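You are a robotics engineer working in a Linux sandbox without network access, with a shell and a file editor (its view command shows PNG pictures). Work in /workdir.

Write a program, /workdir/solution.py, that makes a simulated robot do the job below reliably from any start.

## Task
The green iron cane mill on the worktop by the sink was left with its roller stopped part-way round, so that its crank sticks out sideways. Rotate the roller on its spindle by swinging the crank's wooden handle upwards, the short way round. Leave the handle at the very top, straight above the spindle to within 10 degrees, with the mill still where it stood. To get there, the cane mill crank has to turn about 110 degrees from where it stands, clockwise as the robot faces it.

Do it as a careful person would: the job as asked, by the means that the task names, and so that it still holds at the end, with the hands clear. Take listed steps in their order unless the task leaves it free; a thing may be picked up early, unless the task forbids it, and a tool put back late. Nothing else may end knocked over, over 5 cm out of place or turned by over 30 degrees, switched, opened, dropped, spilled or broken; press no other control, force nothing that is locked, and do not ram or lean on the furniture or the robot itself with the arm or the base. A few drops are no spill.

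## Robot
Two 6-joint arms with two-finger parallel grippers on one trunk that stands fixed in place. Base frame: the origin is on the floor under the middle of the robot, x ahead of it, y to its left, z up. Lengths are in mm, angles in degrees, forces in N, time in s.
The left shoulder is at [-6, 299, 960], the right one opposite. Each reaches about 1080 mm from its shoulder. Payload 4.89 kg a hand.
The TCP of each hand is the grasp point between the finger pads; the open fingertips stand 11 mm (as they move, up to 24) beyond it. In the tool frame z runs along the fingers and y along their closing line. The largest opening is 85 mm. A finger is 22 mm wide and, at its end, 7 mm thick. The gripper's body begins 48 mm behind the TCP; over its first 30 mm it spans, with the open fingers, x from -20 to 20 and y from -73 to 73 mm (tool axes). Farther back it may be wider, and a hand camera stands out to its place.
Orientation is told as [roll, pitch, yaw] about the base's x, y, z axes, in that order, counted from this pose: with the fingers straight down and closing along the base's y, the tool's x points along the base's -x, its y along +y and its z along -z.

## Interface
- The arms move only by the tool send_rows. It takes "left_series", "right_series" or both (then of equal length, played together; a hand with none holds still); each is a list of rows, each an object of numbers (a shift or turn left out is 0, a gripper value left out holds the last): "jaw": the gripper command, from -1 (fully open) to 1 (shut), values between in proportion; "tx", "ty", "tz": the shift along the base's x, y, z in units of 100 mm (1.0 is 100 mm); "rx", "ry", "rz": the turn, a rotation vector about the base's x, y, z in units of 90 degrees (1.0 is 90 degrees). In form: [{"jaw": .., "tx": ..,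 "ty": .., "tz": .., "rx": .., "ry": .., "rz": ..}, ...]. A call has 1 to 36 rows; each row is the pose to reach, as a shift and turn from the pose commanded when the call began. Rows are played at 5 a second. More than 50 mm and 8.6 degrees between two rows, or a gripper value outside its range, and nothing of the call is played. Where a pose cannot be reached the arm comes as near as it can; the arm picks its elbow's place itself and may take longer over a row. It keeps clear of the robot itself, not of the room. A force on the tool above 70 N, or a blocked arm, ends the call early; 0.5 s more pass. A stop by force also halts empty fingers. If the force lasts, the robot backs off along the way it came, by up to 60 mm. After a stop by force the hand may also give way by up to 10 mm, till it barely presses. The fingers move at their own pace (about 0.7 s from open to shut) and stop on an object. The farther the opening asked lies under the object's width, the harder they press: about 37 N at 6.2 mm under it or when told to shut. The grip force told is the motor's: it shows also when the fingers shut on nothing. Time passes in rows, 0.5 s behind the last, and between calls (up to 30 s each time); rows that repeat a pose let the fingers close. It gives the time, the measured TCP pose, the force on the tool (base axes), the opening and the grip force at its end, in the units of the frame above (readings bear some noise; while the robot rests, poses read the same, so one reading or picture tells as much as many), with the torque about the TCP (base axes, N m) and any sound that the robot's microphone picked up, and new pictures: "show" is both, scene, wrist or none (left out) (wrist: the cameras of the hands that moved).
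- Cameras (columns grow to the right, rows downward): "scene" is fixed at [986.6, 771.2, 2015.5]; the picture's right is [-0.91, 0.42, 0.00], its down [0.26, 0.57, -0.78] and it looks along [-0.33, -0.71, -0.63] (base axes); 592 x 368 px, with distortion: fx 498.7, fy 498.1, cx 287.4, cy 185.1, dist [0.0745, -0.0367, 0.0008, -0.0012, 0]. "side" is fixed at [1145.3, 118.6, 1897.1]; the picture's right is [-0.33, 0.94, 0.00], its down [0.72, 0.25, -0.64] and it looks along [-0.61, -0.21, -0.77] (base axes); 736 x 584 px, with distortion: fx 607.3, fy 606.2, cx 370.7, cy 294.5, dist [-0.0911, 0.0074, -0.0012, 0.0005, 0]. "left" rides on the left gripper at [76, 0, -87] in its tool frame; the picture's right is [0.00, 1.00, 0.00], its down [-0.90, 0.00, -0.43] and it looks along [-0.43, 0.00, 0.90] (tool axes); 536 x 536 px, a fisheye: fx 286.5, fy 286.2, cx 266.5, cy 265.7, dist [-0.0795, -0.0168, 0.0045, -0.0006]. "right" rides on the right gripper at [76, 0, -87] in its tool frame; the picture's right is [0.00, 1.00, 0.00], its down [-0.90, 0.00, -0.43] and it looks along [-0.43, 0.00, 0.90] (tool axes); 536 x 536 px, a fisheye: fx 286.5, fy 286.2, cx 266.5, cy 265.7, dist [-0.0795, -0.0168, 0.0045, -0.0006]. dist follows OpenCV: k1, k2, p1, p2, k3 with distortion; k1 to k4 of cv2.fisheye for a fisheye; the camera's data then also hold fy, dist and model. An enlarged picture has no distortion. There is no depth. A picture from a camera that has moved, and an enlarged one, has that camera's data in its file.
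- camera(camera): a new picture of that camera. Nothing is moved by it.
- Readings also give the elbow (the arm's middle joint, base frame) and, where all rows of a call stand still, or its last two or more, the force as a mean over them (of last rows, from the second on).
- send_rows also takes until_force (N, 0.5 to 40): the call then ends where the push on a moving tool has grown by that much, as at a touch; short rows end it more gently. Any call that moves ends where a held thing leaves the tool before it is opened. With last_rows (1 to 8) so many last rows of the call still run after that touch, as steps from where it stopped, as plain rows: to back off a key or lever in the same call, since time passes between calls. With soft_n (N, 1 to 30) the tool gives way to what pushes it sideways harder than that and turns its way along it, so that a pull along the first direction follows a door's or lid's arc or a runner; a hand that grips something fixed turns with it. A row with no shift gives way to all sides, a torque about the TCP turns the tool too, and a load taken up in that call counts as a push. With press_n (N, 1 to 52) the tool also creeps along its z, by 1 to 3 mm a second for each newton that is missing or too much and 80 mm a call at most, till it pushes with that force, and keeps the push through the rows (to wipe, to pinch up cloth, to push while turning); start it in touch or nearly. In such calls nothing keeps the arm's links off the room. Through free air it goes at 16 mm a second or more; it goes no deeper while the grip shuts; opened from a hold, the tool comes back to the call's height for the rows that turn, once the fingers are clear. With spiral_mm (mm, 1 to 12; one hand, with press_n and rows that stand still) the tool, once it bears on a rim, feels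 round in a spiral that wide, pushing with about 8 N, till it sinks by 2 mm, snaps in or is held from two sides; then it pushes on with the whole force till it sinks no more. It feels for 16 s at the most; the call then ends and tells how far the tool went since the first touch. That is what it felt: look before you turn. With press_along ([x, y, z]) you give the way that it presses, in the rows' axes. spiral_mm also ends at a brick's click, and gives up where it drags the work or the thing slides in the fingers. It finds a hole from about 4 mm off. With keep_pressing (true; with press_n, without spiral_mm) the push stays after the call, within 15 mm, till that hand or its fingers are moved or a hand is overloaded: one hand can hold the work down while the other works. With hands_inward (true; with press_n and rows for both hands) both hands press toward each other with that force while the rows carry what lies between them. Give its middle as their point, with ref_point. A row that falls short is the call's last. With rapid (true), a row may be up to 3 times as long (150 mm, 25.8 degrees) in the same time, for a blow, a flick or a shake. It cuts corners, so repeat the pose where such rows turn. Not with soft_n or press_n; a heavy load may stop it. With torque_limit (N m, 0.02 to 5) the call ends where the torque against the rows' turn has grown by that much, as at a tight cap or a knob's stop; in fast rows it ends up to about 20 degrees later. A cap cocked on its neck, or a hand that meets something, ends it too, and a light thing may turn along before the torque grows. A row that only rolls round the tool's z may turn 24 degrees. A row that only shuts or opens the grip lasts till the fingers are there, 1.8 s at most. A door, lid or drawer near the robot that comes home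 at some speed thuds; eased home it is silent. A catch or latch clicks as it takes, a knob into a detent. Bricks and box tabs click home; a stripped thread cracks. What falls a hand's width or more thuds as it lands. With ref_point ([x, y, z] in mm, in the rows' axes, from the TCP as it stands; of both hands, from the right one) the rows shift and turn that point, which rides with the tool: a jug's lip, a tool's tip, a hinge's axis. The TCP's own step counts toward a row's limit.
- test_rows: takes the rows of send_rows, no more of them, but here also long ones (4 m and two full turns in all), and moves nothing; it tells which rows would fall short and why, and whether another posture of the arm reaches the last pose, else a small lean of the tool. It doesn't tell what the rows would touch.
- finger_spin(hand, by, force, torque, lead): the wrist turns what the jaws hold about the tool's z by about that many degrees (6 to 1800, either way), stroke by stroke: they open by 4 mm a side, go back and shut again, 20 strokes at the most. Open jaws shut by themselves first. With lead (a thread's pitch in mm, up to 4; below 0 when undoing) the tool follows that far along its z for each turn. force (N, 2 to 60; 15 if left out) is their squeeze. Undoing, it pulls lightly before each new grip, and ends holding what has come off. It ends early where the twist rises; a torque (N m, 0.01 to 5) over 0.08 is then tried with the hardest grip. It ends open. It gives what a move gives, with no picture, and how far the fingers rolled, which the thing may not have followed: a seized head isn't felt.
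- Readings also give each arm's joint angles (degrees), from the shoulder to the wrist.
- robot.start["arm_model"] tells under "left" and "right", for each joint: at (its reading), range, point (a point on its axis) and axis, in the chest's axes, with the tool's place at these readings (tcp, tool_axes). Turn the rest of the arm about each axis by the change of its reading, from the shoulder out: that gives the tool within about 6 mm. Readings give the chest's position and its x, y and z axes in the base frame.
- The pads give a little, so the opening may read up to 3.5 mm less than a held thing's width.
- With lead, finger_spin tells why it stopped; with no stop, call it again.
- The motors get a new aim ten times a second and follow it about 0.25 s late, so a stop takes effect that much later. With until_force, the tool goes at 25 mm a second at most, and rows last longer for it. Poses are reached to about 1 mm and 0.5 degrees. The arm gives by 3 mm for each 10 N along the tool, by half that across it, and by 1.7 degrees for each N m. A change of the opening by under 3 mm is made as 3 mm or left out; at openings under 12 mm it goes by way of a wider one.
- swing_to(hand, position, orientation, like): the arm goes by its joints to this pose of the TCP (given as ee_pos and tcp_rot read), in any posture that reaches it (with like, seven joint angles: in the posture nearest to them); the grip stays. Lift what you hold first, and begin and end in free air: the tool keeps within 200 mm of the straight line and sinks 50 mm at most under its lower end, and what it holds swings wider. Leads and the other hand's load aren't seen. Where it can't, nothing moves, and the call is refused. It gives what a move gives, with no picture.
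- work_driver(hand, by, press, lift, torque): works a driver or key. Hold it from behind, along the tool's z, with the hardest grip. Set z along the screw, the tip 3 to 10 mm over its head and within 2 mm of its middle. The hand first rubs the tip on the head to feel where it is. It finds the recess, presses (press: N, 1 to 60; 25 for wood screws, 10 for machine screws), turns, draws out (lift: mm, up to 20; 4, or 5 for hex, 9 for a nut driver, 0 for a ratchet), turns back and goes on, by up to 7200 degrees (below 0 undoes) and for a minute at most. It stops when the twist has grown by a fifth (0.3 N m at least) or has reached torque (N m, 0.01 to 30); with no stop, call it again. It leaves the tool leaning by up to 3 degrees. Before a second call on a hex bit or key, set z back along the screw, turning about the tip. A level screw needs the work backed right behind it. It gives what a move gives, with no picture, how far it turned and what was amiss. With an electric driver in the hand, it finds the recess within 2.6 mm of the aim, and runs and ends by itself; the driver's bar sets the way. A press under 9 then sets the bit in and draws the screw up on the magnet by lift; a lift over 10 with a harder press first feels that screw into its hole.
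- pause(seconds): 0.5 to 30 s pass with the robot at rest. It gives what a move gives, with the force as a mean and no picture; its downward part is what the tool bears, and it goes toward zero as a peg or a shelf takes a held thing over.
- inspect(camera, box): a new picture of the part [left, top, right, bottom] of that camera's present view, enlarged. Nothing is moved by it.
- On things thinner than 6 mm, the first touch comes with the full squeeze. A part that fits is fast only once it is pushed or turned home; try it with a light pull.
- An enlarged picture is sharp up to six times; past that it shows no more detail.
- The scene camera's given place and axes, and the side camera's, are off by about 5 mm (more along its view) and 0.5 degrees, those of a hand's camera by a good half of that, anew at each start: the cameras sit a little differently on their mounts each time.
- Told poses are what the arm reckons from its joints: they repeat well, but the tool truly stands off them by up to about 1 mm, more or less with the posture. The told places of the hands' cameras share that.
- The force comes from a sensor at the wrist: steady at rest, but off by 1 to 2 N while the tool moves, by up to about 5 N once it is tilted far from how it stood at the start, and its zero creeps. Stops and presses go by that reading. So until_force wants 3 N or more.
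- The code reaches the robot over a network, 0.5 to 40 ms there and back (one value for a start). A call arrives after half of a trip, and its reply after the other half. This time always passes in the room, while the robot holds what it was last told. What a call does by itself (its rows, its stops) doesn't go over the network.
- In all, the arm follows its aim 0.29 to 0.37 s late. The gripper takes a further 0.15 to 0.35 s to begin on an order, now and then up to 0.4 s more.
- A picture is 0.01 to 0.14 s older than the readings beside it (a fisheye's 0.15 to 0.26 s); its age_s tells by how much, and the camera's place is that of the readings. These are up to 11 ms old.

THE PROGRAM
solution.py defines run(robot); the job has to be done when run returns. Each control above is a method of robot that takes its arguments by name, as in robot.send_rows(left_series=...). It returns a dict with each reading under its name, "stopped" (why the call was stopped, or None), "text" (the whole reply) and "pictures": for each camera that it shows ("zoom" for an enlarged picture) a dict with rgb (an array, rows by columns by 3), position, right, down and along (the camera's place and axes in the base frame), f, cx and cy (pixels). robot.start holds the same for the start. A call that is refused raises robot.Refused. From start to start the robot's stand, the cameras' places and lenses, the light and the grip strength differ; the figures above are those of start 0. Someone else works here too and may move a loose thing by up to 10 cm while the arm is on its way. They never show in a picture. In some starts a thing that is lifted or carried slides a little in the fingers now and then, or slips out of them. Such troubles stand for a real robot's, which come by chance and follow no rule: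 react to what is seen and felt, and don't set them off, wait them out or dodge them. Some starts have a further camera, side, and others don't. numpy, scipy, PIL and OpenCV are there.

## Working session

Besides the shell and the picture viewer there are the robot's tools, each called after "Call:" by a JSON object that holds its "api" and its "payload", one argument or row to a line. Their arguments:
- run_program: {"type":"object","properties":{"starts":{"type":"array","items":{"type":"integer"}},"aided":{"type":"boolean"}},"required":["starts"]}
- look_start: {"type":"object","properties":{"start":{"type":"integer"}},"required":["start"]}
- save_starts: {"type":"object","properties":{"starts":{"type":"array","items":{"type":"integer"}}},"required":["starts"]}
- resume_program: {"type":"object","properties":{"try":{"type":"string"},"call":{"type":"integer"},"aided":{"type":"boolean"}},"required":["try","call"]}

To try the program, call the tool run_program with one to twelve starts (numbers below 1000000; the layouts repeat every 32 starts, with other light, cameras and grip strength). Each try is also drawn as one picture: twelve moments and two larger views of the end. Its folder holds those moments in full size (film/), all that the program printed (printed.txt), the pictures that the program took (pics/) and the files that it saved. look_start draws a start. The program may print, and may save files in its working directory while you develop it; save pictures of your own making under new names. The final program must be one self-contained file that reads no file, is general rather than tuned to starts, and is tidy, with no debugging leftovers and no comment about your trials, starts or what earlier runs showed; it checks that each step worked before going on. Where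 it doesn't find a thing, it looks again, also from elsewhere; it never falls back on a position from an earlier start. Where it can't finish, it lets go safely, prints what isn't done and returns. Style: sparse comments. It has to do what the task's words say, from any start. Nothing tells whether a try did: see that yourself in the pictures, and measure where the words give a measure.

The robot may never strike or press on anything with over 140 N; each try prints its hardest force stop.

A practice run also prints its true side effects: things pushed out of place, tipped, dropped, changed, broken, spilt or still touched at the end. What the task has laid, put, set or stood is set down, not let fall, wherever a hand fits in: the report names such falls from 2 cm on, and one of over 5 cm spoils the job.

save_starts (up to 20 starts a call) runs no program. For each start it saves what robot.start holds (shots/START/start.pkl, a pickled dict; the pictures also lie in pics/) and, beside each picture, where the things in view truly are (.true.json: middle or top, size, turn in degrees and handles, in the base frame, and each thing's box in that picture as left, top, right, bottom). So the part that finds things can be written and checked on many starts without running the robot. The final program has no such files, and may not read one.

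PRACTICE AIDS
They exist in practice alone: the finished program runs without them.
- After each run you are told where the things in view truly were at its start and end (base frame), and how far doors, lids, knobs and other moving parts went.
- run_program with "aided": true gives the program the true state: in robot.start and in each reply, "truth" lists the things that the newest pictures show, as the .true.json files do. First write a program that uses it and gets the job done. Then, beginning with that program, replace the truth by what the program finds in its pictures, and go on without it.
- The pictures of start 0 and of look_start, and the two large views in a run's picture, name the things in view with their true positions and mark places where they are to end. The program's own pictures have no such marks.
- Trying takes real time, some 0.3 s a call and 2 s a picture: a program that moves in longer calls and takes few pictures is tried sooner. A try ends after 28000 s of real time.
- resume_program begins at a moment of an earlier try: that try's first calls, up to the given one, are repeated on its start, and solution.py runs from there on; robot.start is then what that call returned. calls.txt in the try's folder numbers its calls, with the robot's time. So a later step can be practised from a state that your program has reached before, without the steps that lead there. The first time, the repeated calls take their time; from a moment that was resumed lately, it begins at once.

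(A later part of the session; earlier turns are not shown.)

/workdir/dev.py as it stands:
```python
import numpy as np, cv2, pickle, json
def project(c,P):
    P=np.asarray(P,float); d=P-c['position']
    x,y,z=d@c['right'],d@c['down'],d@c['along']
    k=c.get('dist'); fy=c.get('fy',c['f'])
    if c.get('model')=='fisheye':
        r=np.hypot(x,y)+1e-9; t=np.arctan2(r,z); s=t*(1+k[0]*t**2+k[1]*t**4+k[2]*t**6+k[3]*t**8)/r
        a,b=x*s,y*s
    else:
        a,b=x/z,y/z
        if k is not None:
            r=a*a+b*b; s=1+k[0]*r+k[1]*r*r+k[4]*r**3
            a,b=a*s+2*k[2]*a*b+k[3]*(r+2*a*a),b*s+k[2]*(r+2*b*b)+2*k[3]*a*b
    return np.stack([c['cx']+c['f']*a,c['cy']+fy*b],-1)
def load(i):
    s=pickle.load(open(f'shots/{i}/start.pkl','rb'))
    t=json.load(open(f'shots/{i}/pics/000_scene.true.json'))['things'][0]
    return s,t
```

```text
left 23.9 None [ 0.   0.  -0.6] F [-1.2, 4.6, -1.4] T [-0.28, -0.04, -0.4] 22.0 [11.8, 57.9, 0.0, 62.6, 210.4, 56.7, 110.1]
left 30.4 None [0.2 0.3 0.2] F [1.8, 5.5, -1.7] T [-0.15, -0.4, -0.58] 22.0 [21.6, 41.3, 0.0, 64.1, 195.7, 66.8, 0.3]
left 32.4 None [-0.2 -0.   0.2] F [-0.5, 4.3, -2.5] T [-0.33, -0.31, -0.41] 85.1 [21.7, 41.3, 0.0, 64.2, 195.6, 66.8, 0.0]
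left 35.7 None [0.2 0.4 0.2] F [-0.8, 3.9, -1.9] T [-0.27, -0.25, -0.32] 85.1 [11.9, 16.1, 0.0, 103.5, 209.8, 57.1, 0.0]
left 38.3 None [-0.1  0.2  0.3] F [1.3, 1.7, -0.2] T [-0.24, 0.08, -0.19] 85.1 [36.3, 19.5, 0.0, 50.0, 112.5, 104.9, 15.3]
left 40.1 None [-15.2 -13.5 -14.4] F [-0.2, 1.9, -0.7] T [-0.3, -0.06, -0.12] 85.1 [22.5, 38.7, 0.0, 1.2, 73.3, 81.1, -14.0]
left 42.4 None [-15.  -13.5 -14.7] F [-0.2, 2.8, -1.6] T [-0.49, -0.1, -0.1] 85.1 [2.9, 22.8, 0.0, 52.6, 101.6, 40.2, -55.2]
[{'name': 'cane mill crank', 'centre': [881.0, -205.0, 1150.0], 'handles': [[794.0, -119.0, 1275.0]], 'moves': 'turns', 'axis': [0.71, -0.71, 0.0], 'pivot': [846.0, -170.0, 1135.0], 'now': 180.3, 'shut_open': [0.0, 360.0]}, {'name': 'back roller of the cane mill', 'centre': [864.0, -267.0, 1135.0], 'moves': 'turns', 'axis': [-0.71, 0.71, 0.0], 'pivot': [864.0, -267.0, 1135.0], 'now': 180.3, 'shut_open': [0.0, 360.0]}]

start 5: the program ran to its end; ended at 41 s after 26 calls; force stops 0; side effects: none; picture: runs/005_start5/film.png
truly, at the start (base frame, mm): cane mill crank middle [891.0, -124.0, 1130.0], turned to 69.9 degrees (shut 0.0, open 360.0)
truly, at the end (base frame, mm): cane mill crank middle [881.0, -134.0, 1150.0], turned to 180.1 degrees (shut 0.0, open 360.0); back roller of the cane mill middle [864.0, -197.0, 1135.0], turned to 180.1 degrees (shut 0.0, open 360.0)
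truly, parts that move: cane mill crank turns from 0 (shut) to 360 (open) degrees: 69.9 at the start, 69.7 to 180.1 on the way, 180.1 at the end; back roller of the cane mill turns from 0 (shut) to 360 (open) degrees: 69.9 at the start, 69.7 to 180.1 on the way, 180.1 at the end; cutlery cupboard left drawer slides from 0 (shut) to 420 (open) mm: 0 at the start, 0 to 0 on the way, 0 at the end; cutlery cupboard right drawer slides from 0 (shut) to 420 (open) mm: 0 at the start, 0 to 0 on the way, 0 at the end
right 2.4 None [-0.3 -0.3 -0.1] F [-0.9, -0.7, -1.3] T [0.15, -0.13, 0.09] 85.2 [-17.3, -33.2, 0.0, 86.7, 82.8, 60.2, -41.9]
left 4.6 None [-0.4  0.2  0.4] F [-0.4, 1.1, 0.4] T [-0.13, -0.01, -0.08] 85.2 [15.8, -19.2, 0.0, 81.8, 98.5, 85.6, -5.9]
left 7.5 None [ 0.2 -0.5 -0.1] F [-0.5, 1.5, 1.4] T [-0.13, 0.11, -0.14] 85.2 [23.1, 8.7, 0.0, 86.4, 144.3, 96.1, 5.3]
left 9.5 None [ 0.3 -0.3  0.2] F [-0.7, 1.0, 0.1] T [-0.12, -0.09, -0.03] 85.2 [7.1, 19.1, 0.0, 53.2, 100.5, 69.6, -32.7]
left 11.7 None [ 0.5 -0.4 -0.2] F [-1.6, 1.4, 0.8] T [-0.01, -0.12, 0.14] 85.2 [-9.2, 28.3, 0.0, 57.5, 91.1, 34.0, -83.6]
left 16.1 None [0.3 0.4 0. ] F [-2.1, 1.7, 2.6] T [0.27, 0.27, 0.03] 85.2 [-8.2, 37.8, 0.0, 104.3, 232.3, 36.7, 110.3]
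left 17.7 None [ 0.4 -0.3 -0.4] F [-2.4, 1.7, 2.3] T [0.25, 0.25, 0.07] 85.2 [-0.8, 44.7, 0.0, 90.1, 224.9, 44.0, 110.2]
left 20.9 None [0.3 0.2 0.1] F [-2.5, 2.0, 2.6] T [0.29, 0.28, 0.04] 85.2 [6.0, 55.0, 0.0, 68.7, 213.8, 50.8, 110.2]
left 23.0 None [0.3 0.1 0.1] F [-2.7, 2.4, 2.7] T [-0.01, 0.23, 0.05] 21.9 [6.0, 55.0, 0.0, 68.7, 213.8, 50.9, 110.2]
left 29.4 None [0.1 0.3 0.5] F [-1.3, 4.1, 2.8] T [0.41, 0.1, 0.14] 21.9 [15.7, 36.4, 0.0, 72.7, 199.5, 60.9, 0.3]
left 31.6 None [-0.2 -0.1  0.3] F [-2.2, 1.9, 2.2] T [0.26, 0.25, 0.02] 84.9 [15.8, 36.2, 0.0, 72.8, 199.0, 61.0, -0.1]
left 34.8 None [ 0.1 -0.5 -0.2] F [-2.6, 1.9, 2.4] T [0.29, 0.25, 0.05] 85.2 [3.1, 12.5, 0.0, 108.3, 210.8, 48.3, -0.1]
left 37.4 None [ 0.1 -0.3 -0.6] F [-0.5, 1.0, 1.0] T [-0.07, 0.07, -0.09] 85.2 [30.5, 12.0, 0.0, 60.4, 116.9, 100.9, 10.9]
left 39.0 None [-5.2 -5.  -5. ] F [-0.6, 1.0, 0.1] T [-0.12, -0.07, -0.02] 85.2 [14.7, 34.8, 0.0, 4.9, 69.4, 75.4, -24.1]
left 41.2 None [-5.2 -4.9 -5.3] F [-1.7, 1.6, 0.9] T [-0.03, -0.14, 0.12] 84.9 [-3.7, 24.9, 0.0, 44.2, 83.3, 38.4, -71.3]
[{'name': 'cane mill crank', 'centre': [881.0, -134.0, 1150.0], 'handles': [[794.0, -48.0, 1275.0]], 'moves': 'turns', 'axis': [0.71, -0.71, 0.0], 'pivot': [846.0, -100.0, 1135.0], 'now': 180.1, 'shut_open': [0.0, 360.0]}, {'name': 'back roller of the cane mill', 'centre': [864.0, -197.0, 1135.0], 'moves': 'turns', 'axis': [-0.71, 0.71, 0.0], 'pivot': [864.0, -197.0, 1135.0], 'now': 180.1, 'shut_open': [0.0, 360.0]}]

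start 7: the program ran to its end; ended at 43 s after 26 calls; force stops 0; side effects: none; picture: runs/005_start7/film.png
truly, at the start (base frame, mm): cane mill crank middle [926.0, -160.0, 1130.0], turned to 69.9 degrees (shut 0.0, open 360.0)
truly, at the end (base frame, mm): cane mill crank middle [916.0, -169.0, 1150.0], turned to 179.5 degrees (shut 0.0, open 360.0); back roller of the cane mill middle [900.0, -232.0, 1135.0], turned to 179.5 degrees (shut 0.0, open 360.0)
truly, parts that move: cane mill crank turns from 0 (shut) to 360 (open) degrees: 69.9 at the start, 69.9 to 179.5 on the way, 179.5 at the end; back roller of the cane mill turns from 0 (shut) to 360 (open) degrees: 69.9 at the start, 69.9 to 179.5 on the way, 179.5 at the end; cutlery cupboard left drawer slides from 0 (shut) to 420 (open) mm: 0 at the start, 0 to 0 on the way, 0 at the end; cutlery cupboard right drawer slides from 0 (shut) to 420 (open) mm: 0 at the start, 0 to 0 on the way, 0 at the end
right 2.5 None [-0.   0.3  0. ] F [-1.0, 0.5, -1.2] T [0.02, -0.2, -0.16] 85.1 [-17.1, -33.1, 0.0, 86.7, 82.7, 60.4, -41.6]
left 4.8 None [-0.1  0.2 -0.4] F [-1.6, -0.4, 1.1] T [0.1, -0.11, 0.1] 85.1 [15.8, -19.5, 0.0, 82.1, 98.7, 85.7, -6.1]
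left 7.9 None [ 0.2  0.4 -0.4] F [-1.8, -0.1, 1.3] T [0.06, -0.02, 0.11] 85.1 [25.0, 15.3, 0.0, 78.4, 143.2, 97.6, 6.5]
left 10.0 None [ 0.3 -0.3 -0.5] F [-0.9, 0.4, 0.9] T [0.03, -0.07, 0.03] 85.1 [9.8, 26.6, 0.0, 42.6, 99.0, 70.8, -30.0]
left 12.2 None [ 0.3 -0.2  0.2] F [-1.5, 0.3, 1.7] T [0.21, -0.08, 0.15] 85.1 [-6.3, 34.4, 0.0, 49.3, 93.9, 33.6, -77.9]
left 16.7 None [ 0.2 -0.2 -0.5] F [-3.4, 0.3, 2.7] T [0.31, 0.32, 0.38] 85.1 [-3.7, 41.4, 0.0, 96.8, 228.3, 41.6, 110.1]
left 18.4 None [ 0.1 -0.3  0.1] F [-3.1, 0.1, 2.0] T [0.23, 0.24, 0.37] 85.1 [2.6, 48.9, 0.0, 81.1, 220.1, 47.7, 110.0]
left 21.7 None [-0.7 -0.2  0.4] F [-3.5, 0.2, 2.4] T [0.26, 0.28, 0.38] 85.1 [8.5, 60.8, 0.0, 56.6, 207.4, 53.7, 110.0]
left 23.9 None [-0.7 -0.1  0.3] F [-3.2, 0.0, 2.5] T [0.43, 0.14, 0.38] 22.0 [8.5, 60.8, 0.0, 56.6, 207.4, 53.7, 110.0]
left 30.4 None [0.2 0.6 1.3] F [-1.4, 1.5, 7.0] T [0.42, 0.14, 0.56] 22.0 [17.7, 43.2, 0.0, 60.7, 194.2, 62.9, -0.4]
left 33.1 None [-0.   0.3  0.8] F [-2.9, 0.3, 2.9] T [0.34, 0.33, 0.32] 85.1 [17.7, 43.2, 0.0, 60.8, 194.2, 62.9, -0.5]
left 36.3 None [-0.1  0.1 -0.1] F [-3.0, -0.6, 1.8] T [0.21, 0.2, 0.42] 85.1 [7.0, 18.2, 0.0, 100.5, 208.6, 52.1, 0.0]
left 39.0 None [-0.1 -0.  -0.1] F [-0.6, -0.2, 0.8] T [0.08, 0.0, 0.06] 85.1 [31.6, 18.6, 0.0, 50.8, 111.3, 101.5, 12.4]
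left 40.7 None [-19.1 -18.9 -18.3] F [-0.9, 0.1, 0.8] T [0.03, -0.06, 0.07] 85.1 [19.4, 38.7, 0.0, 1.6, 72.5, 80.8, -15.4]
left 42.9 None [-19.  -17.9 -18.6] F [-1.4, 0.9, 1.5] T [0.12, -0.07, 0.13] 85.1 [0.3, 24.7, 0.0, 49.6, 98.0, 41.3, -57.3]
[{'name': 'cane mill crank', 'centre': [916.0, -169.0, 1150.0], 'handles': [[831.0, -82.0, 1275.0]], 'moves': 'turns', 'axis': [0.71, -0.71, 0.0], 'pivot': [882.0, -135.0, 1135.0], 'now': 179.5, 'shut_open': [0.0, 360.0]}, {'name': 'back roller of the cane mill', 'centre': [900.0, -232.0, 1135.0], 'moves': 'turns', 'axis': [-0.71, 0.71, 0.0], 'pivot': [899.0, -232.0, 1135.0], 'now': 179.5, 'shut_open': [0.0, 360.0]}]

start 9: the program ran to its end; ended at 43 s after 26 calls; force stops 0; side effects: none; picture: runs/005_start9/film.png
truly, at the start (base frame, mm): cane mill crank middle [891.0, -195.0, 1130.0], turned to 69.9 degrees (shut 0.0, open 360.0)
truly, at the end (base frame, mm): cane mill crank middle [881.0, -205.0, 1150.0], turned to 180.0 degrees (shut 0.0, open 360.0); back roller of the cane mill middle [864.0, -267.0, 1135.0], turned to 180.0 degrees (shut 0.0, open 360.0)
truly, parts that move: cane mill crank turns from 0 (shut) to 360 (open) degrees: 69.9 at the start, 69.7 to 180 on the way, 180 at the end; back roller of the cane mill turns from 0 (shut) to 360 (open) degrees: 69.9 at the start, 69.7 to 180 on the way, 180 at the end; cutlery cupboard left drawer slides from 0 (shut) to 420 (open) mm: 0 at the start, 0 to 0 on the way, 0 at the end; cutlery cupboard right drawer slides from 0 (shut) to 420 (open) mm: 0 at the start, 0 to 0 on the way, 0 at the end
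right 2.5 None [-0.5 -0.1  0.2] F [-2.2, 1.1, -0.8] T [-0.06, -0.29, -0.17] 85.1 [-17.2, -33.0, 0.0, 86.5, 82.6, 60.4, -41.8]
left 4.7 None [-0.4  0.4 -0.6] F [-0.7, -1.2, -0.1] T [0.15, -0.1, 0.09] 85.1 [16.1, -19.2, 0.0, 81.8, 98.7, 86.0, -5.5]
left 7.8 None [-0.2  0.2 -0.4] F [-0.4, -0.3, 0.5] T [0.07, 0.03, 0.01] 85.1 [29.9, 13.9, 0.0, 79.9, 142.2, 101.2, 9.9]
left 9.9 None [0.  0.4 0. ] F [-1.1, -0.4, -0.3] T [0.04, -0.15, 0.09] 85.1 [13.7, 22.2, 0.0, 49.5, 102.3, 73.1, -26.7]
left 12.2 None [-0.1  0.8  0.3] F [-1.0, 0.0, -1.0] T [-0.14, -0.11, 0.15] 85.1 [-3.6, 27.9, 0.0, 60.0, 101.7, 35.3, -73.5]
left 16.6 None [0.  0.2 0.1] F [0.4, 0.3, -0.3] T [0.0, -0.03, -0.03] 85.1 [-0.2, 38.9, 0.0, 102.0, 231.0, 44.9, 110.0]
left 18.3 None [-0.1  0.2 -0.2] F [0.1, 0.7, -0.5] T [-0.03, -0.05, -0.05] 85.1 [6.1, 46.4, 0.0, 86.4, 222.9, 51.1, 110.0]
left 21.6 None [ 0.   0.3 -0.3] F [0.0, 0.0, -0.2] T [-0.02, -0.01, 0.03] 85.1 [11.8, 58.0, 0.0, 62.6, 210.6, 56.8, 109.9]
left 24.2 None [-0.1  0.4 -0.4] F [-0.6, 0.5, 0.1] T [-0.14, 0.12, 0.0] 22.1 [11.8, 58.0, 0.0, 62.6, 210.7, 56.8, 109.9]
left 30.7 None [0.3 0.8 0.6] F [1.9, 2.5, 0.7] T [0.22, -0.27, -0.01] 22.1 [21.6, 41.2, 0.0, 64.2, 195.5, 66.9, -0.5]
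left 33.4 None [-0.   0.5  0.4] F [0.2, 0.2, -0.6] T [-0.02, -0.05, -0.03] 85.1 [21.6, 41.2, 0.0, 64.2, 195.5, 66.9, -0.6]
left 36.6 None [ 0.1 -0.1  0.1] F [-0.1, 0.0, 0.0] T [0.03, 0.0, 0.02] 85.1 [12.0, 15.9, 0.0, 103.5, 209.2, 57.2, -0.3]
left 39.3 None [0.1 0.1 0.1] F [0.0, -0.3, 0.5] T [0.07, 0.07, -0.02] 85.1 [37.2, 16.8, 0.0, 53.9, 114.6, 106.0, 15.7]
left 41.1 None [-9.3 -8.7 -8.8] F [-0.9, -0.4, -0.2] T [0.06, -0.11, 0.05] 85.1 [21.7, 36.2, 0.0, 4.0, 72.6, 79.5, -16.6]
left 43.4 None [-8.7 -8.9 -8.6] F [-1.8, 0.1, -0.6] T [-0.07, -0.17, 0.24] 85.1 [2.0, 21.4, 0.0, 52.7, 97.8, 39.5, -59.3]
[{'name': 'cane mill crank', 'centre': [881.0, -205.0, 1150.0], 'handles': [[794.0, -118.0, 1275.0]], 'moves': 'turns', 'axis': [0.71, -0.71, 0.0], 'pivot': [846.0, -170.0, 1135.0], 'now': 180.0, 'shut_open': [0.0, 360.0]}, {'name': 'back roller of the cane mill', 'centre': [864.0, -267.0, 1135.0], 'moves': 'turns', 'axis': [-0.71, 0.71, 0.0], 'pivot': [864.0, -267.0, 1135.0], 'now': 180.0, 'shut_open': [0.0, 360.0]}]

start 13: the program ran to its end; ended at 42 s after 26 calls; force stops 0; side effects: none; picture: runs/005_start13/film.png
truly, at the start (base frame, mm): cane mill crank middle [926.0, -160.0, 1130.0], turned to 69.9 degrees (shut 0.0, open 360.0)
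truly, at the end (base frame, mm): cane mill crank middle [916.0, -169.0, 1150.0], turned to 179.9 degrees (shut 0.0, open 360.0); back roller of the cane mill middle [900.0, -232.0, 1135.0], turned to 179.9 degrees (shut 0.0, open 360.0)
truly, parts that move: cane mill crank turns from 0 (shut) to 360 (open) degrees: 69.9 at the start, 69.9 to 179.9 on the way, 179.9 at the end; back roller of the cane mill turns from 0 (shut) to 360 (open) degrees: 69.9 at the start, 69.9 to 179.9 on the way, 179.9 at the end; cutlery cupboard left drawer slides from 0 (shut) to 420 (open) mm: 0 at the start, 0 to 0 on the way, 0 at the end; cutlery cupboard right drawer slides from 0 (shut) to 420 (open) mm: 0 at the start, 0 to 0 on the way, 0 at the end
right 2.5 None [-0.1 -0.3 -0.1] F [0.5, 1.5, 0.3] T [-0.15, 0.09, -0.07] 85.1 [-17.7, -33.1, 0.0, 86.7, 82.3, 59.9, -42.4]
left 4.8 None [-0.6  0.2 -0.2] F [-0.4, 0.8, -0.7] T [-0.17, -0.11, -0.02] 85.1 [15.7, -19.3, 0.0, 81.9, 98.6, 85.7, -5.9]
left 7.9 None [-0.7 -0.4 -0.5] F [-0.2, 0.7, -1.2] T [-0.14, -0.16, -0.04] 85.1 [25.3, 17.0, 0.0, 75.9, 141.5, 97.6, 6.5]
left 10.0 None [-0.4  0.2 -0.6] F [-0.8, 0.6, -1.2] T [-0.19, -0.18, 0.03] 85.1 [10.4, 28.7, 0.0, 39.6, 97.9, 71.4, -29.7]
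left 12.2 None [-0.   0.2 -0.4] F [-3.1, 0.9, -4.2] T [-0.62, -0.38, 0.37] 85.1 [-5.3, 36.2, 0.0, 46.3, 93.6, 35.1, -76.7]
left 16.7 None [0.  0.3 0. ] F [-2.8, 1.9, -6.5] T [-0.77, -0.69, 0.13] 85.1 [-3.8, 41.5, 0.0, 96.7, 228.4, 41.2, 110.2]
left 18.4 None [-0.8  0.   0. ] F [-3.0, 2.3, -6.4] T [-0.75, -0.66, 0.1] 85.1 [2.5, 48.9, 0.0, 81.2, 220.4, 47.5, 110.1]
left 21.7 None [-0.9  0.2  0. ] F [-2.9, 2.0, -6.8] T [-0.79, -0.71, 0.12] 85.1 [8.5, 60.9, 0.0, 56.6, 207.7, 53.5, 110.1]
left 23.9 None [-0.9  0.3 -0.1] F [-2.2, 1.7, -7.1] T [-1.02, -1.05, 0.2] 22.0 [8.5, 60.9, 0.0, 56.6, 207.7, 53.5, 110.0]
left 30.4 None [ 0.2  0.9 -0. ] F [-1.2, 4.8, -6.3] T [-0.61, -0.97, 0.35] 22.0 [17.7, 43.1, 0.0, 61.0, 193.9, 62.9, -0.4]
left 32.5 None [-0.6  0.2 -0.2] F [-3.1, 2.0, -6.7] T [-0.77, -0.69, 0.14] 85.1 [17.8, 43.1, 0.0, 61.0, 194.1, 62.9, -0.2]
left 35.7 None [-0.2 -0.6 -0. ] F [-3.0, 1.8, -6.7] T [-0.78, -0.7, 0.16] 85.1 [7.1, 18.3, 0.0, 100.5, 208.7, 52.2, -0.2]
left 38.2 None [-0.4 -0.  -0.7] F [0.0, 0.6, -1.3] T [-0.16, -0.15, -0.04] 85.1 [32.1, 17.7, 0.0, 53.2, 116.1, 102.2, 11.9]
left 39.9 None [-14.9 -13.3 -14.9] F [-0.7, 0.9, -1.1] T [-0.18, -0.17, 0.02] 85.1 [18.7, 38.8, 0.0, 1.2, 73.7, 79.1, -17.3]
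left 42.2 None [-15.4 -13.4 -14.8] F [-3.6, 0.4, -4.8] T [-0.65, -0.45, 0.41] 85.1 [-0.5, 25.2, 0.0, 49.0, 97.9, 37.5, -59.2]
[{'name': 'cane mill crank', 'centre': [916.0, -169.0, 1150.0], 'handles': [[830.0, -83.0, 1275.0]], 'moves': 'turns', 'axis': [0.71, -0.71, 0.0], 'pivot': [882.0, -135.0, 1135.0], 'now': 179.9, 'shut_open': [0.0, 360.0]}, {'name': 'back roller of the cane mill', 'centre': [900.0, -232.0, 1135.0], 'moves': 'turns', 'axis': [-0.71, 0.71, 0.0], 'pivot': [899.0, -232.0, 1135.0], 'now': 179.9, 'shut_open': [0.0, 360.0]}]

start 18: the program ran to its end; ended at 42 s after 26 calls; force stops 0; side effects: none; picture: runs/005_start18/film.png
truly, at the start (base frame, mm): cane mill crank middle [891.0, -124.0, 1130.0], turned to 69.9 degrees (shut 0.0, open 360.0)
truly, at the end (base frame, mm): cane mill crank middle [881.0, -134.0, 1150.0], turned to 180.1 degrees (shut 0.0, open 360.0); back roller of the cane mill middle [864.0, -196.0, 1135.0], turned to 180.1 degrees (shut 0.0, open 360.0)
truly, parts that move: cane mill crank turns from 0 (shut) to 360 (open) degrees: 69.9 at the start, 69.6 to 180.1 on the way, 180.1 at the end; back roller of the cane mill turns from 0 (shut) to 360 (open) degrees: 69.9 at the start, 69.6 to 180.1 on the way, 180.1 at the end; cutlery cupboard left drawer slides from 0 (shut) to 420 (open) mm: 0 at the start, 0 to 0 on the way, 0 at the end; cutlery cupboard right drawer slides from 0 (shut) to 420 (open) mm: 0 at the start, 0 to 0 on the way, 0 at the end
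right 2.5 None [-0.6  0.4  0. ] F [0.1, -1.6, 0.2] T [0.19, 0.04, 0.08] 85.3 [-17.4, -33.2, 0.0, 86.7, 82.6, 60.1, -42.0]
left 4.8 None [-0.7 -0.   0.2] F [0.7, -0.9, 1.1] T [0.17, 0.17, 0.06] 85.3 [15.8, -19.1, 0.0, 81.5, 98.6, 85.5, -5.9]
left 7.7 None [-0.3 -0.3 -0.5] F [2.1, -0.9, 2.4] T [0.18, 0.45, 0.06] 85.3 [24.0, 9.9, 0.0, 84.9, 144.4, 96.9, 5.7]
left 9.7 None [ 0.2 -0.6  0. ] F [0.1, 0.0, 1.4] T [0.09, 0.08, 0.02] 85.3 [8.1, 20.1, 0.0, 52.0, 101.3, 69.8, -31.7]
left 12.0 None [-0.1 -0.4 -0.4] F [-0.8, 1.6, 1.8] T [0.11, -0.04, 0.07] 85.3 [-8.3, 28.7, 0.0, 57.3, 93.1, 33.5, -81.6]
left 16.5 None [-0.5  0.2  0.5] F [1.4, 0.7, 4.1] T [0.48, 0.39, -0.16] 85.3 [-8.1, 37.6, 0.0, 104.5, 232.1, 37.0, 109.9]
left 18.1 None [ 0.2 -0.5  0. ] F [0.7, 0.6, 3.5] T [0.39, 0.33, -0.1] 85.3 [-0.7, 44.5, 0.0, 90.2, 224.7, 44.3, 109.9]
left 21.4 None [-0.5  0.  -0.2] F [0.5, 0.5, 2.6] T [0.32, 0.23, -0.07] 85.3 [6.0, 54.8, 0.0, 69.0, 213.8, 51.1, 109.9]
left 23.7 None [-0.5  0.  -0.2] F [0.7, 0.4, 3.3] T [0.79, 0.45, -0.19] 22.0 [6.0, 54.8, 0.0, 69.0, 213.8, 51.1, 109.9]
left 30.2 None [0.6 0.9 0.1] F [1.2, 3.4, 0.2] T [0.57, 0.16, 0.13] 22.0 [15.6, 36.2, 0.0, 72.8, 198.9, 60.9, -0.4]
left 32.2 None [0.1 0.4 0.5] F [1.0, 0.5, 3.7] T [0.44, 0.34, -0.12] 85.3 [15.6, 36.2, 0.0, 72.8, 198.8, 60.5, -0.3]
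left 35.5 None [-0.1  0.2 -0. ] F [1.5, 0.2, 3.3] T [0.4, 0.28, -0.14] 85.3 [2.8, 12.4, 0.0, 108.3, 210.4, 47.8, -0.3]
left 38.2 None [-0.   0.1  0.2] F [1.6, -1.0, 1.9] T [0.18, 0.33, 0.08] 85.3 [30.6, 11.8, 0.0, 59.8, 114.9, 100.6, 11.4]
left 39.9 None [-5.7 -5.6 -5.7] F [0.7, 0.0, 1.0] T [0.08, 0.13, -0.02] 85.3 [15.0, 34.0, 0.0, 6.0, 68.9, 75.9, -24.2]
left 42.1 None [-5.6 -5.  -5.3] F [-1.2, 1.6, 1.3] T [0.02, -0.08, 0.11] 85.3 [-3.4, 23.9, 0.0, 45.4, 83.8, 39.7, -71.2]
[{'name': 'cane mill crank', 'centre': [881.0, -134.0, 1150.0], 'handles': [[794.0, -48.0, 1275.0]], 'moves': 'turns', 'axis': [0.71, -0.71, 0.0], 'pivot': [846.0, -100.0, 1135.0], 'now': 180.1, 'shut_open': [0.0, 360.0]}, {'name': 'back roller of the cane mill', 'centre': [864.0, -196.0, 1135.0], 'moves': 'turns', 'axis': [-0.71, 0.71, 0.0], 'pivot': [864.0, -196.0, 1135.0], 'now': 180.1, 'shut_open': [0.0, 360.0]}]

start 22: the program ran to its end; ended at 42 s after 26 calls; force stops 0; side effects: none; picture: runs/005_start22/film.png
truly, at the start (base frame, mm): cane mill crank middle [891.0, -124.0, 1130.0], turned to 69.9 degrees (shut 0.0, open 360.0)
truly, at the end (base frame, mm): cane mill crank middle [881.0, -134.0, 1150.0], turned to 180.3 degrees (shut 0.0, open 360.0); back roller of the cane mill middle [864.0, -197.0, 1135.0], turned to 180.3 degrees (shut 0.0, open 360.0)
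truly, parts that move: cane mill crank turns from 0 (shut) to 360 (open) degrees: 69.9 at the start, 69.9 to 180.3 on the way, 180.3 at the end; back roller of the cane mill turns from 0 (shut) to 360 (open) degrees: 69.9 at the start, 69.9 to 180.3 on the way, 180.3 at the end; cutlery cupboard left drawer slides from 0 (shut) to 420 (open) mm: 0 at the start, 0 to 0 on the way, 0 at the end; cutlery cupboard right drawer slides from 0 (shut) to 420 (open) mm: 0 at the start, 0 to 0 on the way, 0 at the end
right 2.4 None [-0.  -0.1  0.3] F [0.1, -0.8, 0.0] T [0.07, 0.03, 0.02] 85.1 [-17.3, -32.9, 0.0, 86.4, 82.4, 60.3, -42.0]
left 4.7 None [-0.2  0.5  0.3] F [1.2, -0.8, 0.8] T [0.16, 0.07, 0.02] 85.1 [16.3, -19.2, 0.0, 81.8, 98.9, 86.4, -5.5]
left 7.5 None [-0.3 -0.4 -0.2] F [1.5, -1.8, 1.4] T [0.27, 0.16, 0.16] 85.1 [22.1, 9.0, 0.0, 86.4, 145.8, 95.2, 4.5]
left 9.6 None [ 0.3  0.1 -0.1] F [2.0, -0.1, 0.6] T [0.12, 0.15, -0.1] 85.1 [6.4, 19.5, 0.0, 52.9, 101.7, 69.0, -32.8]
left 11.8 None [ 0.5 -0.2 -0.2] F [2.4, 1.9, 1.1] T [0.06, 0.09, -0.31] 85.1 [-9.8, 29.4, 0.0, 56.1, 90.6, 32.7, -84.1]
left 16.3 None [-0.3  0.5 -0.2] F [1.9, 0.9, 2.1] T [0.34, 0.03, -0.26] 85.1 [-8.1, 37.8, 0.0, 104.4, 232.6, 37.0, 110.2]
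left 17.9 None [ 0.2  0.1 -0.4] F [2.5, 0.7, 2.9] T [0.4, 0.12, -0.31] 85.1 [-0.8, 44.7, 0.0, 90.2, 225.1, 44.3, 110.1]
left 21.1 None [-0.6  0.1  0.5] F [3.1, 1.2, 2.7] T [0.41, 0.11, -0.44] 85.1 [6.0, 54.9, 0.0, 68.9, 214.1, 51.1, 110.0]
left 23.3 None [-0.2  0.   0.1] F [2.3, 2.3, 2.7] T [0.5, 0.32, -0.51] 21.8 [6.0, 54.8, 0.0, 68.9, 213.8, 51.1, 109.9]
left 29.8 None [ 0.8  1.1 -0.1] F [3.7, 3.9, -0.6] T [0.62, -0.1, -0.32] 21.8 [15.5, 36.4, 0.0, 72.6, 199.2, 60.5, 0.4]
left 32.0 None [-0.1 -0.2  0.2] F [3.1, 1.7, 1.6] T [0.29, -0.03, -0.48] 85.1 [15.7, 36.3, 0.0, 72.7, 199.1, 60.6, -0.3]
left 35.2 None [0.  0.1 0.1] F [2.8, 1.7, 2.9] T [0.43, 0.11, -0.45] 85.1 [2.9, 12.5, 0.0, 108.2, 210.8, 47.9, -0.3]
left 37.8 None [ 0.3 -0.6 -0.3] F [1.4, -1.3, 1.1] T [0.22, 0.11, 0.1] 85.1 [29.7, 9.6, 0.0, 63.1, 117.2, 100.3, 10.3]
left 40.0 None [-0.7  0.4 -2. ] F [1.5, 0.5, 0.8] T [0.03, 0.11, -0.09] 85.1 [12.6, 34.8, 0.0, 2.8, 65.4, 73.7, -28.2]
left 42.3 None [0.3 0.2 0.8] F [3.0, 1.5, 1.5] T [0.1, 0.18, -0.36] 85.1 [-5.3, 25.7, 0.0, 40.5, 76.1, 38.6, -77.3]
[{'name': 'cane mill crank', 'centre': [881.0, -134.0, 1150.0], 'handles': [[794.0, -48.0, 1275.0]], 'moves': 'turns', 'axis': [0.71, -0.71, 0.0], 'pivot': [846.0, -100.0, 1135.0], 'now': 180.3, 'shut_open': [0.0, 360.0]}, {'name': 'back roller of the cane mill', 'centre': [864.0, -197.0, 1135.0], 'moves': 'turns', 'axis': [-0.71, 0.71, 0.0], 'pivot': [864.0, -197.0, 1135.0], 'now': 180.3, 'shut_open': [0.0, 360.0]}]

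start 24: the program ran to its end; ended at 74 s after 40 calls; force stops 0; side effects: none; picture: runs/005_start24/film.png
truly, at the start (base frame, mm): cane mill crank middle [891.0, -124.0, 1130.0], turned to 69.9 degrees (shut 0.0, open 360.0)
truly, at the end (base frame, mm): cane mill crank middle [881.0, -134.0, 1150.0], turned to 181.9 degrees (shut 0.0, open 360.0); back roller of the cane mill middle [864.0, -196.0, 1135.0], turned to 181.9 degrees (shut 0.0, open 360.0)
truly, parts that move: cane mill crank turns from 0 (shut) to 360 (open) degrees: 69.9 at the start, 69.9 to 181.9 on the way, 181.9 at the end; back roller of the cane mill turns from 0 (shut) to 360 (open) degrees: 69.9 at the start, 69.9 to 181.9 on the way, 181.9 at the end; cutlery cupboard left drawer slides from 0 (shut) to 420 (open) mm: 0 at the start, 0 to 0 on the way, 0 at the end; cutlery cupboard right drawer slides from 0 (shut) to 420 (open) mm: 0 at the start, 0 to 0 on the way, 0 at the end
, 0.0, 68.8, 213.9, 50.8, 110.1]
left 24.2 None [-0.2  0.4  0.5] F [-4.7, 4.5, 3.5] T [0.66, 0.44, 0.01] 22.0 [6.0, 54.9, 0.0, 68.8, 213.9, 50.8, 110.1]
left 30.7 None [-0.   0.2  0.2] F [-4.9, 8.1, 2.0] T [0.69, 0.13, 0.3] 22.0 [10.9, 39.7, 0.0, 69.0, 198.4, 56.0, 25.8]
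left 33.0 None [-0.2 -0.4  0.4] F [-5.0, 5.0, 3.4] T [0.34, 0.27, 0.07] 85.2 [10.9, 39.6, 0.0, 69.0, 198.3, 56.0, 25.9]
left 36.3 None [-0.2  0.   0. ] F [-4.8, 4.7, 3.9] T [0.39, 0.31, 0.06] 85.2 [-2.7, 17.0, 0.0, 104.5, 211.1, 42.3, 25.8]
left 39.0 None [-0.  -0.2  0.3] F [-3.6, 2.8, 1.7] T [-0.25, -0.19, -0.14] 85.2 [26.8, 11.4, 0.0, 63.1, 119.4, 98.4, 8.2]
left 41.3 None [-3.8 -3.7 -3.3] F [-2.1, 1.8, 1.4] T [-0.15, -0.21, 0.05] 85.2 [11.3, 36.8, 0.0, 2.8, 67.9, 73.5, -28.1]
left 43.6 None [-3.7 -3.6 -3.2] F [-2.1, 2.3, 2.5] T [0.1, -0.2, 0.2] 85.2 [-5.9, 28.5, 0.0, 39.7, 79.5, 37.8, -75.8]
left 46.6 None [-4.1 -3.6 -3.2] F [-4.7, 4.9, 3.9] T [0.38, 0.34, 0.01] 85.2 [-1.9, 16.8, 0.0, 105.7, 212.7, 44.5, 27.4]
left 48.3 None [-4.2 -3.5 -3.3] F [-5.3, 5.1, 3.5] T [0.34, 0.31, 0.05] 85.2 [5.3, 26.5, 0.0, 91.4, 208.1, 51.7, 27.4]
left 51.7 None [-3.9 -4.  -3.6] F [-5.0, 4.9, 3.9] T [0.36, 0.36, 0.05] 85.2 [11.7, 39.5, 0.0, 70.2, 199.8, 58.1, 27.4]
left 53.8 None [-4.  -4.  -3.5] F [-4.7, 4.7, 4.3] T [0.21, 0.31, -0.42] 22.0 [11.6, 39.6, 0.0, 70.0, 200.0, 57.5, 27.6]
left 60.3 None [-3.1 -2.7 -5.7] F [-5.1, 7.4, -11.5] T [0.52, 0.32, -0.05] 22.0 [16.2, 36.3, 0.0, 73.7, 200.4, 61.8, 1.1]
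left 63.0 None [-3.5 -2.7 -5.3] F [-5.2, 4.6, 4.0] T [0.38, 0.33, 0.11] 85.2 [16.2, 36.3, 0.0, 73.7, 200.4, 61.8, 1.0]
left 66.3 None [-4.3 -3.7 -4.3] F [-5.1, 4.8, 3.6] T [0.37, 0.3, 0.07] 85.2 [3.9, 12.6, 0.0, 109.2, 212.8, 50.0, 1.7]
left 69.0 None [-3.9 -3.8 -4. ] F [-3.3, 3.1, 1.8] T [-0.3, -0.17, -0.18] 85.2 [31.3, 11.1, 0.0, 61.6, 115.7, 102.2, 12.9]
left 71.4 None [-5.  -3.  -4.7] F [-1.6, 1.9, 1.1] T [-0.17, -0.17, 0.01] 85.2 [14.3, 34.5, 0.0, 4.4, 67.0, 75.7, -25.4]
left 73.7 None [-3.7 -3.3 -3.7] F [-1.6, 2.1, 2.3] T [0.08, -0.19, 0.14] 85.2 [-3.8, 24.5, 0.0, 43.6, 81.1, 40.4, -72.9]
[{'name': 'cane mill crank', 'centre': [881.0, -134.0, 1150.0], 'handles': [[791.0, -51.0, 1275.0]], 'moves': 'turns', 'axis': [0.71, -0.71, 0.0], 'pivot': [846.0, -100.0, 1135.0], 'now': 181.9, 'shut_open': [0.0, 360.0]}, {'name': 'back roller of the cane mill', 'centre': [864.0, -196.0, 1135.0], 'moves': 'turns', 'axis': [-0.71, 0.71, 0.0], 'pivot': [864.0, -196.0, 1135.0], 'now': 181.9, 'shut_open': [0.0, 360.0]}]

start 38: the program ran to its end; ended at 72 s after 40 calls; force stops 0; side effects: none; picture: runs/005_start38/film.png
truly, at the start (base frame, mm): cane mill crank middle [891.0, -195.0, 1130.0], turned to 69.9 degrees (shut 0.0, open 360.0)
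truly, at the end (base frame, mm): cane mill crank middle [881.0, -205.0, 1150.0], turned to 180.1 degrees (shut 0.0, open 360.0); back roller of the cane mill middle [864.0, -267.0, 1135.0], turned to 180.1 degrees (shut 0.0, open 360.0)
truly, parts that move: cane mill crank turns from 0 (shut) to 360 (open) degrees: 69.9 at the start, 69.8 to 180.1 on the way, 180.1 at the end; back roller of the cane mill turns from 0 (shut) to 360 (open) degrees: 69.9 at the start, 69.8 to 180.1 on the way, 180.1 at the end; cutlery cupboard left drawer slides from 0 (shut) to 420 (open) mm: 0 at the start, 0 to 0 on the way, 0 at the end; cutlery cupboard right drawer slides from 0 (shut) to 420 (open) mm: 0 at the start, 0 to 0 on the way, 0 at the end
 110.0]
left 24.2 None [-0.1  0.5 -0.5] F [1.1, -0.1, 0.0] T [-0.07, -0.36, 0.01] 22.1 [11.7, 58.0, 0.0, 62.5, 210.6, 56.7, 110.0]
left 30.6 None [ 0.3  0.6 -0.2] F [0.7, 2.8, -2.2] T [0.08, -0.39, -0.12] 22.1 [13.7, 47.6, 0.0, 59.9, 197.6, 58.9, 47.4]
left 32.9 None [ 0.1  0.3 -0.1] F [1.3, -0.7, -0.2] T [0.01, -0.07, -0.03] 84.8 [13.8, 47.5, 0.0, 59.9, 197.5, 58.9, 47.7]
left 36.2 None [-0.1 -0.5  0. ] F [1.2, -0.9, 0.6] T [0.09, 0.0, 0.0] 84.8 [2.2, 24.2, 0.0, 99.7, 213.9, 47.3, 47.7]
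left 39.1 None [-0.7 -0.2  0. ] F [0.2, -0.5, 1.3] T [0.09, 0.12, 0.07] 84.8 [30.9, 15.7, 0.0, 63.8, 128.3, 102.1, 10.1]
left 41.1 None [ 0.1  0.3 -0.6] F [2.0, -0.5, -0.3] T [0.05, 0.2, -0.09] 84.8 [14.5, 36.3, 0.0, 10.7, 78.0, 73.3, -25.5]
left 43.4 None [-0.1  0.4 -0.4] F [1.9, -1.6, -0.2] T [0.13, 0.12, -0.18] 84.8 [-2.9, 31.0, 0.0, 41.8, 87.7, 34.5, -72.3]
left 46.5 None [-0.1  0.1 -0.4] F [0.8, -0.5, 0.2] T [0.04, -0.02, 0.01] 84.8 [2.1, 24.4, 0.0, 99.7, 214.3, 47.2, 47.9]
left 48.2 None [ 0.1 -0.3  0.1] F [1.4, -0.5, -0.4] T [-0.01, -0.07, -0.06] 84.8 [8.2, 34.0, 0.0, 84.0, 208.1, 53.2, 47.7]
left 51.5 None [-0.5  0.4 -0.1] F [1.1, -0.1, -1.3] T [-0.12, -0.17, -0.07] 84.8 [13.7, 47.6, 0.0, 60.0, 197.7, 58.8, 47.7]
left 53.8 None [-0.5  0.4  0. ] F [0.1, 0.0, -0.9] T [0.1, 0.08, 0.19] 22.1 [13.7, 47.6, 0.0, 60.0, 197.7, 58.7, 47.7]
left 60.2 None [-0.2  0.7  0.2] F [1.4, 2.9, 0.5] T [0.15, -0.19, -0.37] 22.1 [21.6, 41.2, 0.0, 64.2, 195.4, 66.6, -0.4]
left 62.5 None [ 0.2  0.3 -0.5] F [1.5, -0.2, -0.2] T [0.01, -0.07, -0.09] 85.1 [21.6, 41.2, 0.0, 64.2, 195.2, 66.6, -0.2]
left 65.8 None [-0.2  0.1 -0.1] F [1.6, -0.6, -1.1] T [-0.07, -0.18, -0.08] 85.1 [11.9, 16.1, 0.0, 103.5, 209.6, 57.0, -0.1]
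left 68.2 None [ 0.1 -0.4 -0.3] F [0.3, -0.8, 0.0] T [0.08, 0.0, 0.08] 85.1 [34.5, 18.9, 0.0, 51.5, 115.4, 104.1, 13.7]
left 69.9 None [-14.6 -13.7 -14.8] F [0.4, -0.6, -0.5] T [0.07, 0.02, 0.02] 85.1 [20.8, 38.3, 0.0, 2.6, 75.2, 80.2, -15.5]
left 72.3 None [-15.1 -13.2 -14.8] F [1.9, -1.3, 0.0] T [0.13, 0.1, -0.16] 85.1 [1.2, 24.0, 0.0, 51.3, 101.4, 38.1, -56.2]
[{'name': 'cane mill crank', 'centre': [881.0, -205.0, 1150.0], 'handles': [[794.0, -118.0, 1275.0]], 'moves': 'turns', 'axis': [0.71, -0.71, 0.0], 'pivot': [846.0, -170.0, 1135.0], 'now': 180.1, 'shut_open': [0.0, 360.0]}, {'name': 'back roller of the cane mill', 'centre': [864.0, -267.0, 1135.0], 'moves': 'turns', 'axis': [-0.71, 0.71, 0.0], 'pivot': [864.0, -267.0, 1135.0], 'now': 180.1, 'shut_open': [0.0, 360.0]}]
```

```bash
cd /workdir; cat >> dev.py <<'EOF'
import glob
def logs(pat='runs/005_start*'):
    out={}
    for d in sorted(glob.glob(pat),key=lambda s:int(s.split('start')[1])):
        try: out[int(d.split('start')[1])]=pickle.load(open(d+'/log.pkl','rb'))
        except FileNotFoundError: pass
    return out
def grid(ims,n,name,size=None):
    ims=[cv2.resize(i,size,interpolation=cv2.INTER_AREA) if size else i for i in ims]
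    while len(ims)%n: ims.append(ims[0]*0)
    cv2.imwrite(name,np.vstack([np.hstack(ims[i:i+n]) for i in range(0,len(ims),n)])[:,:,::-1])
EOF
python3 -c "
from dev import *
L=logs()
ims=[]
for k in (0,3,5,13,22,38):
    for s in L[k]['sets']:
        if s.get('pre') or not (s['angle']<70 or s['angle']==180): continue
        ims+=[p['rgb'][::-1,::-1] for p in s['pics']]
grid(ims,6,'m0.png',(320,320))
ims=[L[k]['survey'][c]['rgb'][::-1,::-1] for k in (0,1,2) for c in ('left','right')]
grid(ims,3,'m1.png')
"
```

```text
(no output)
```

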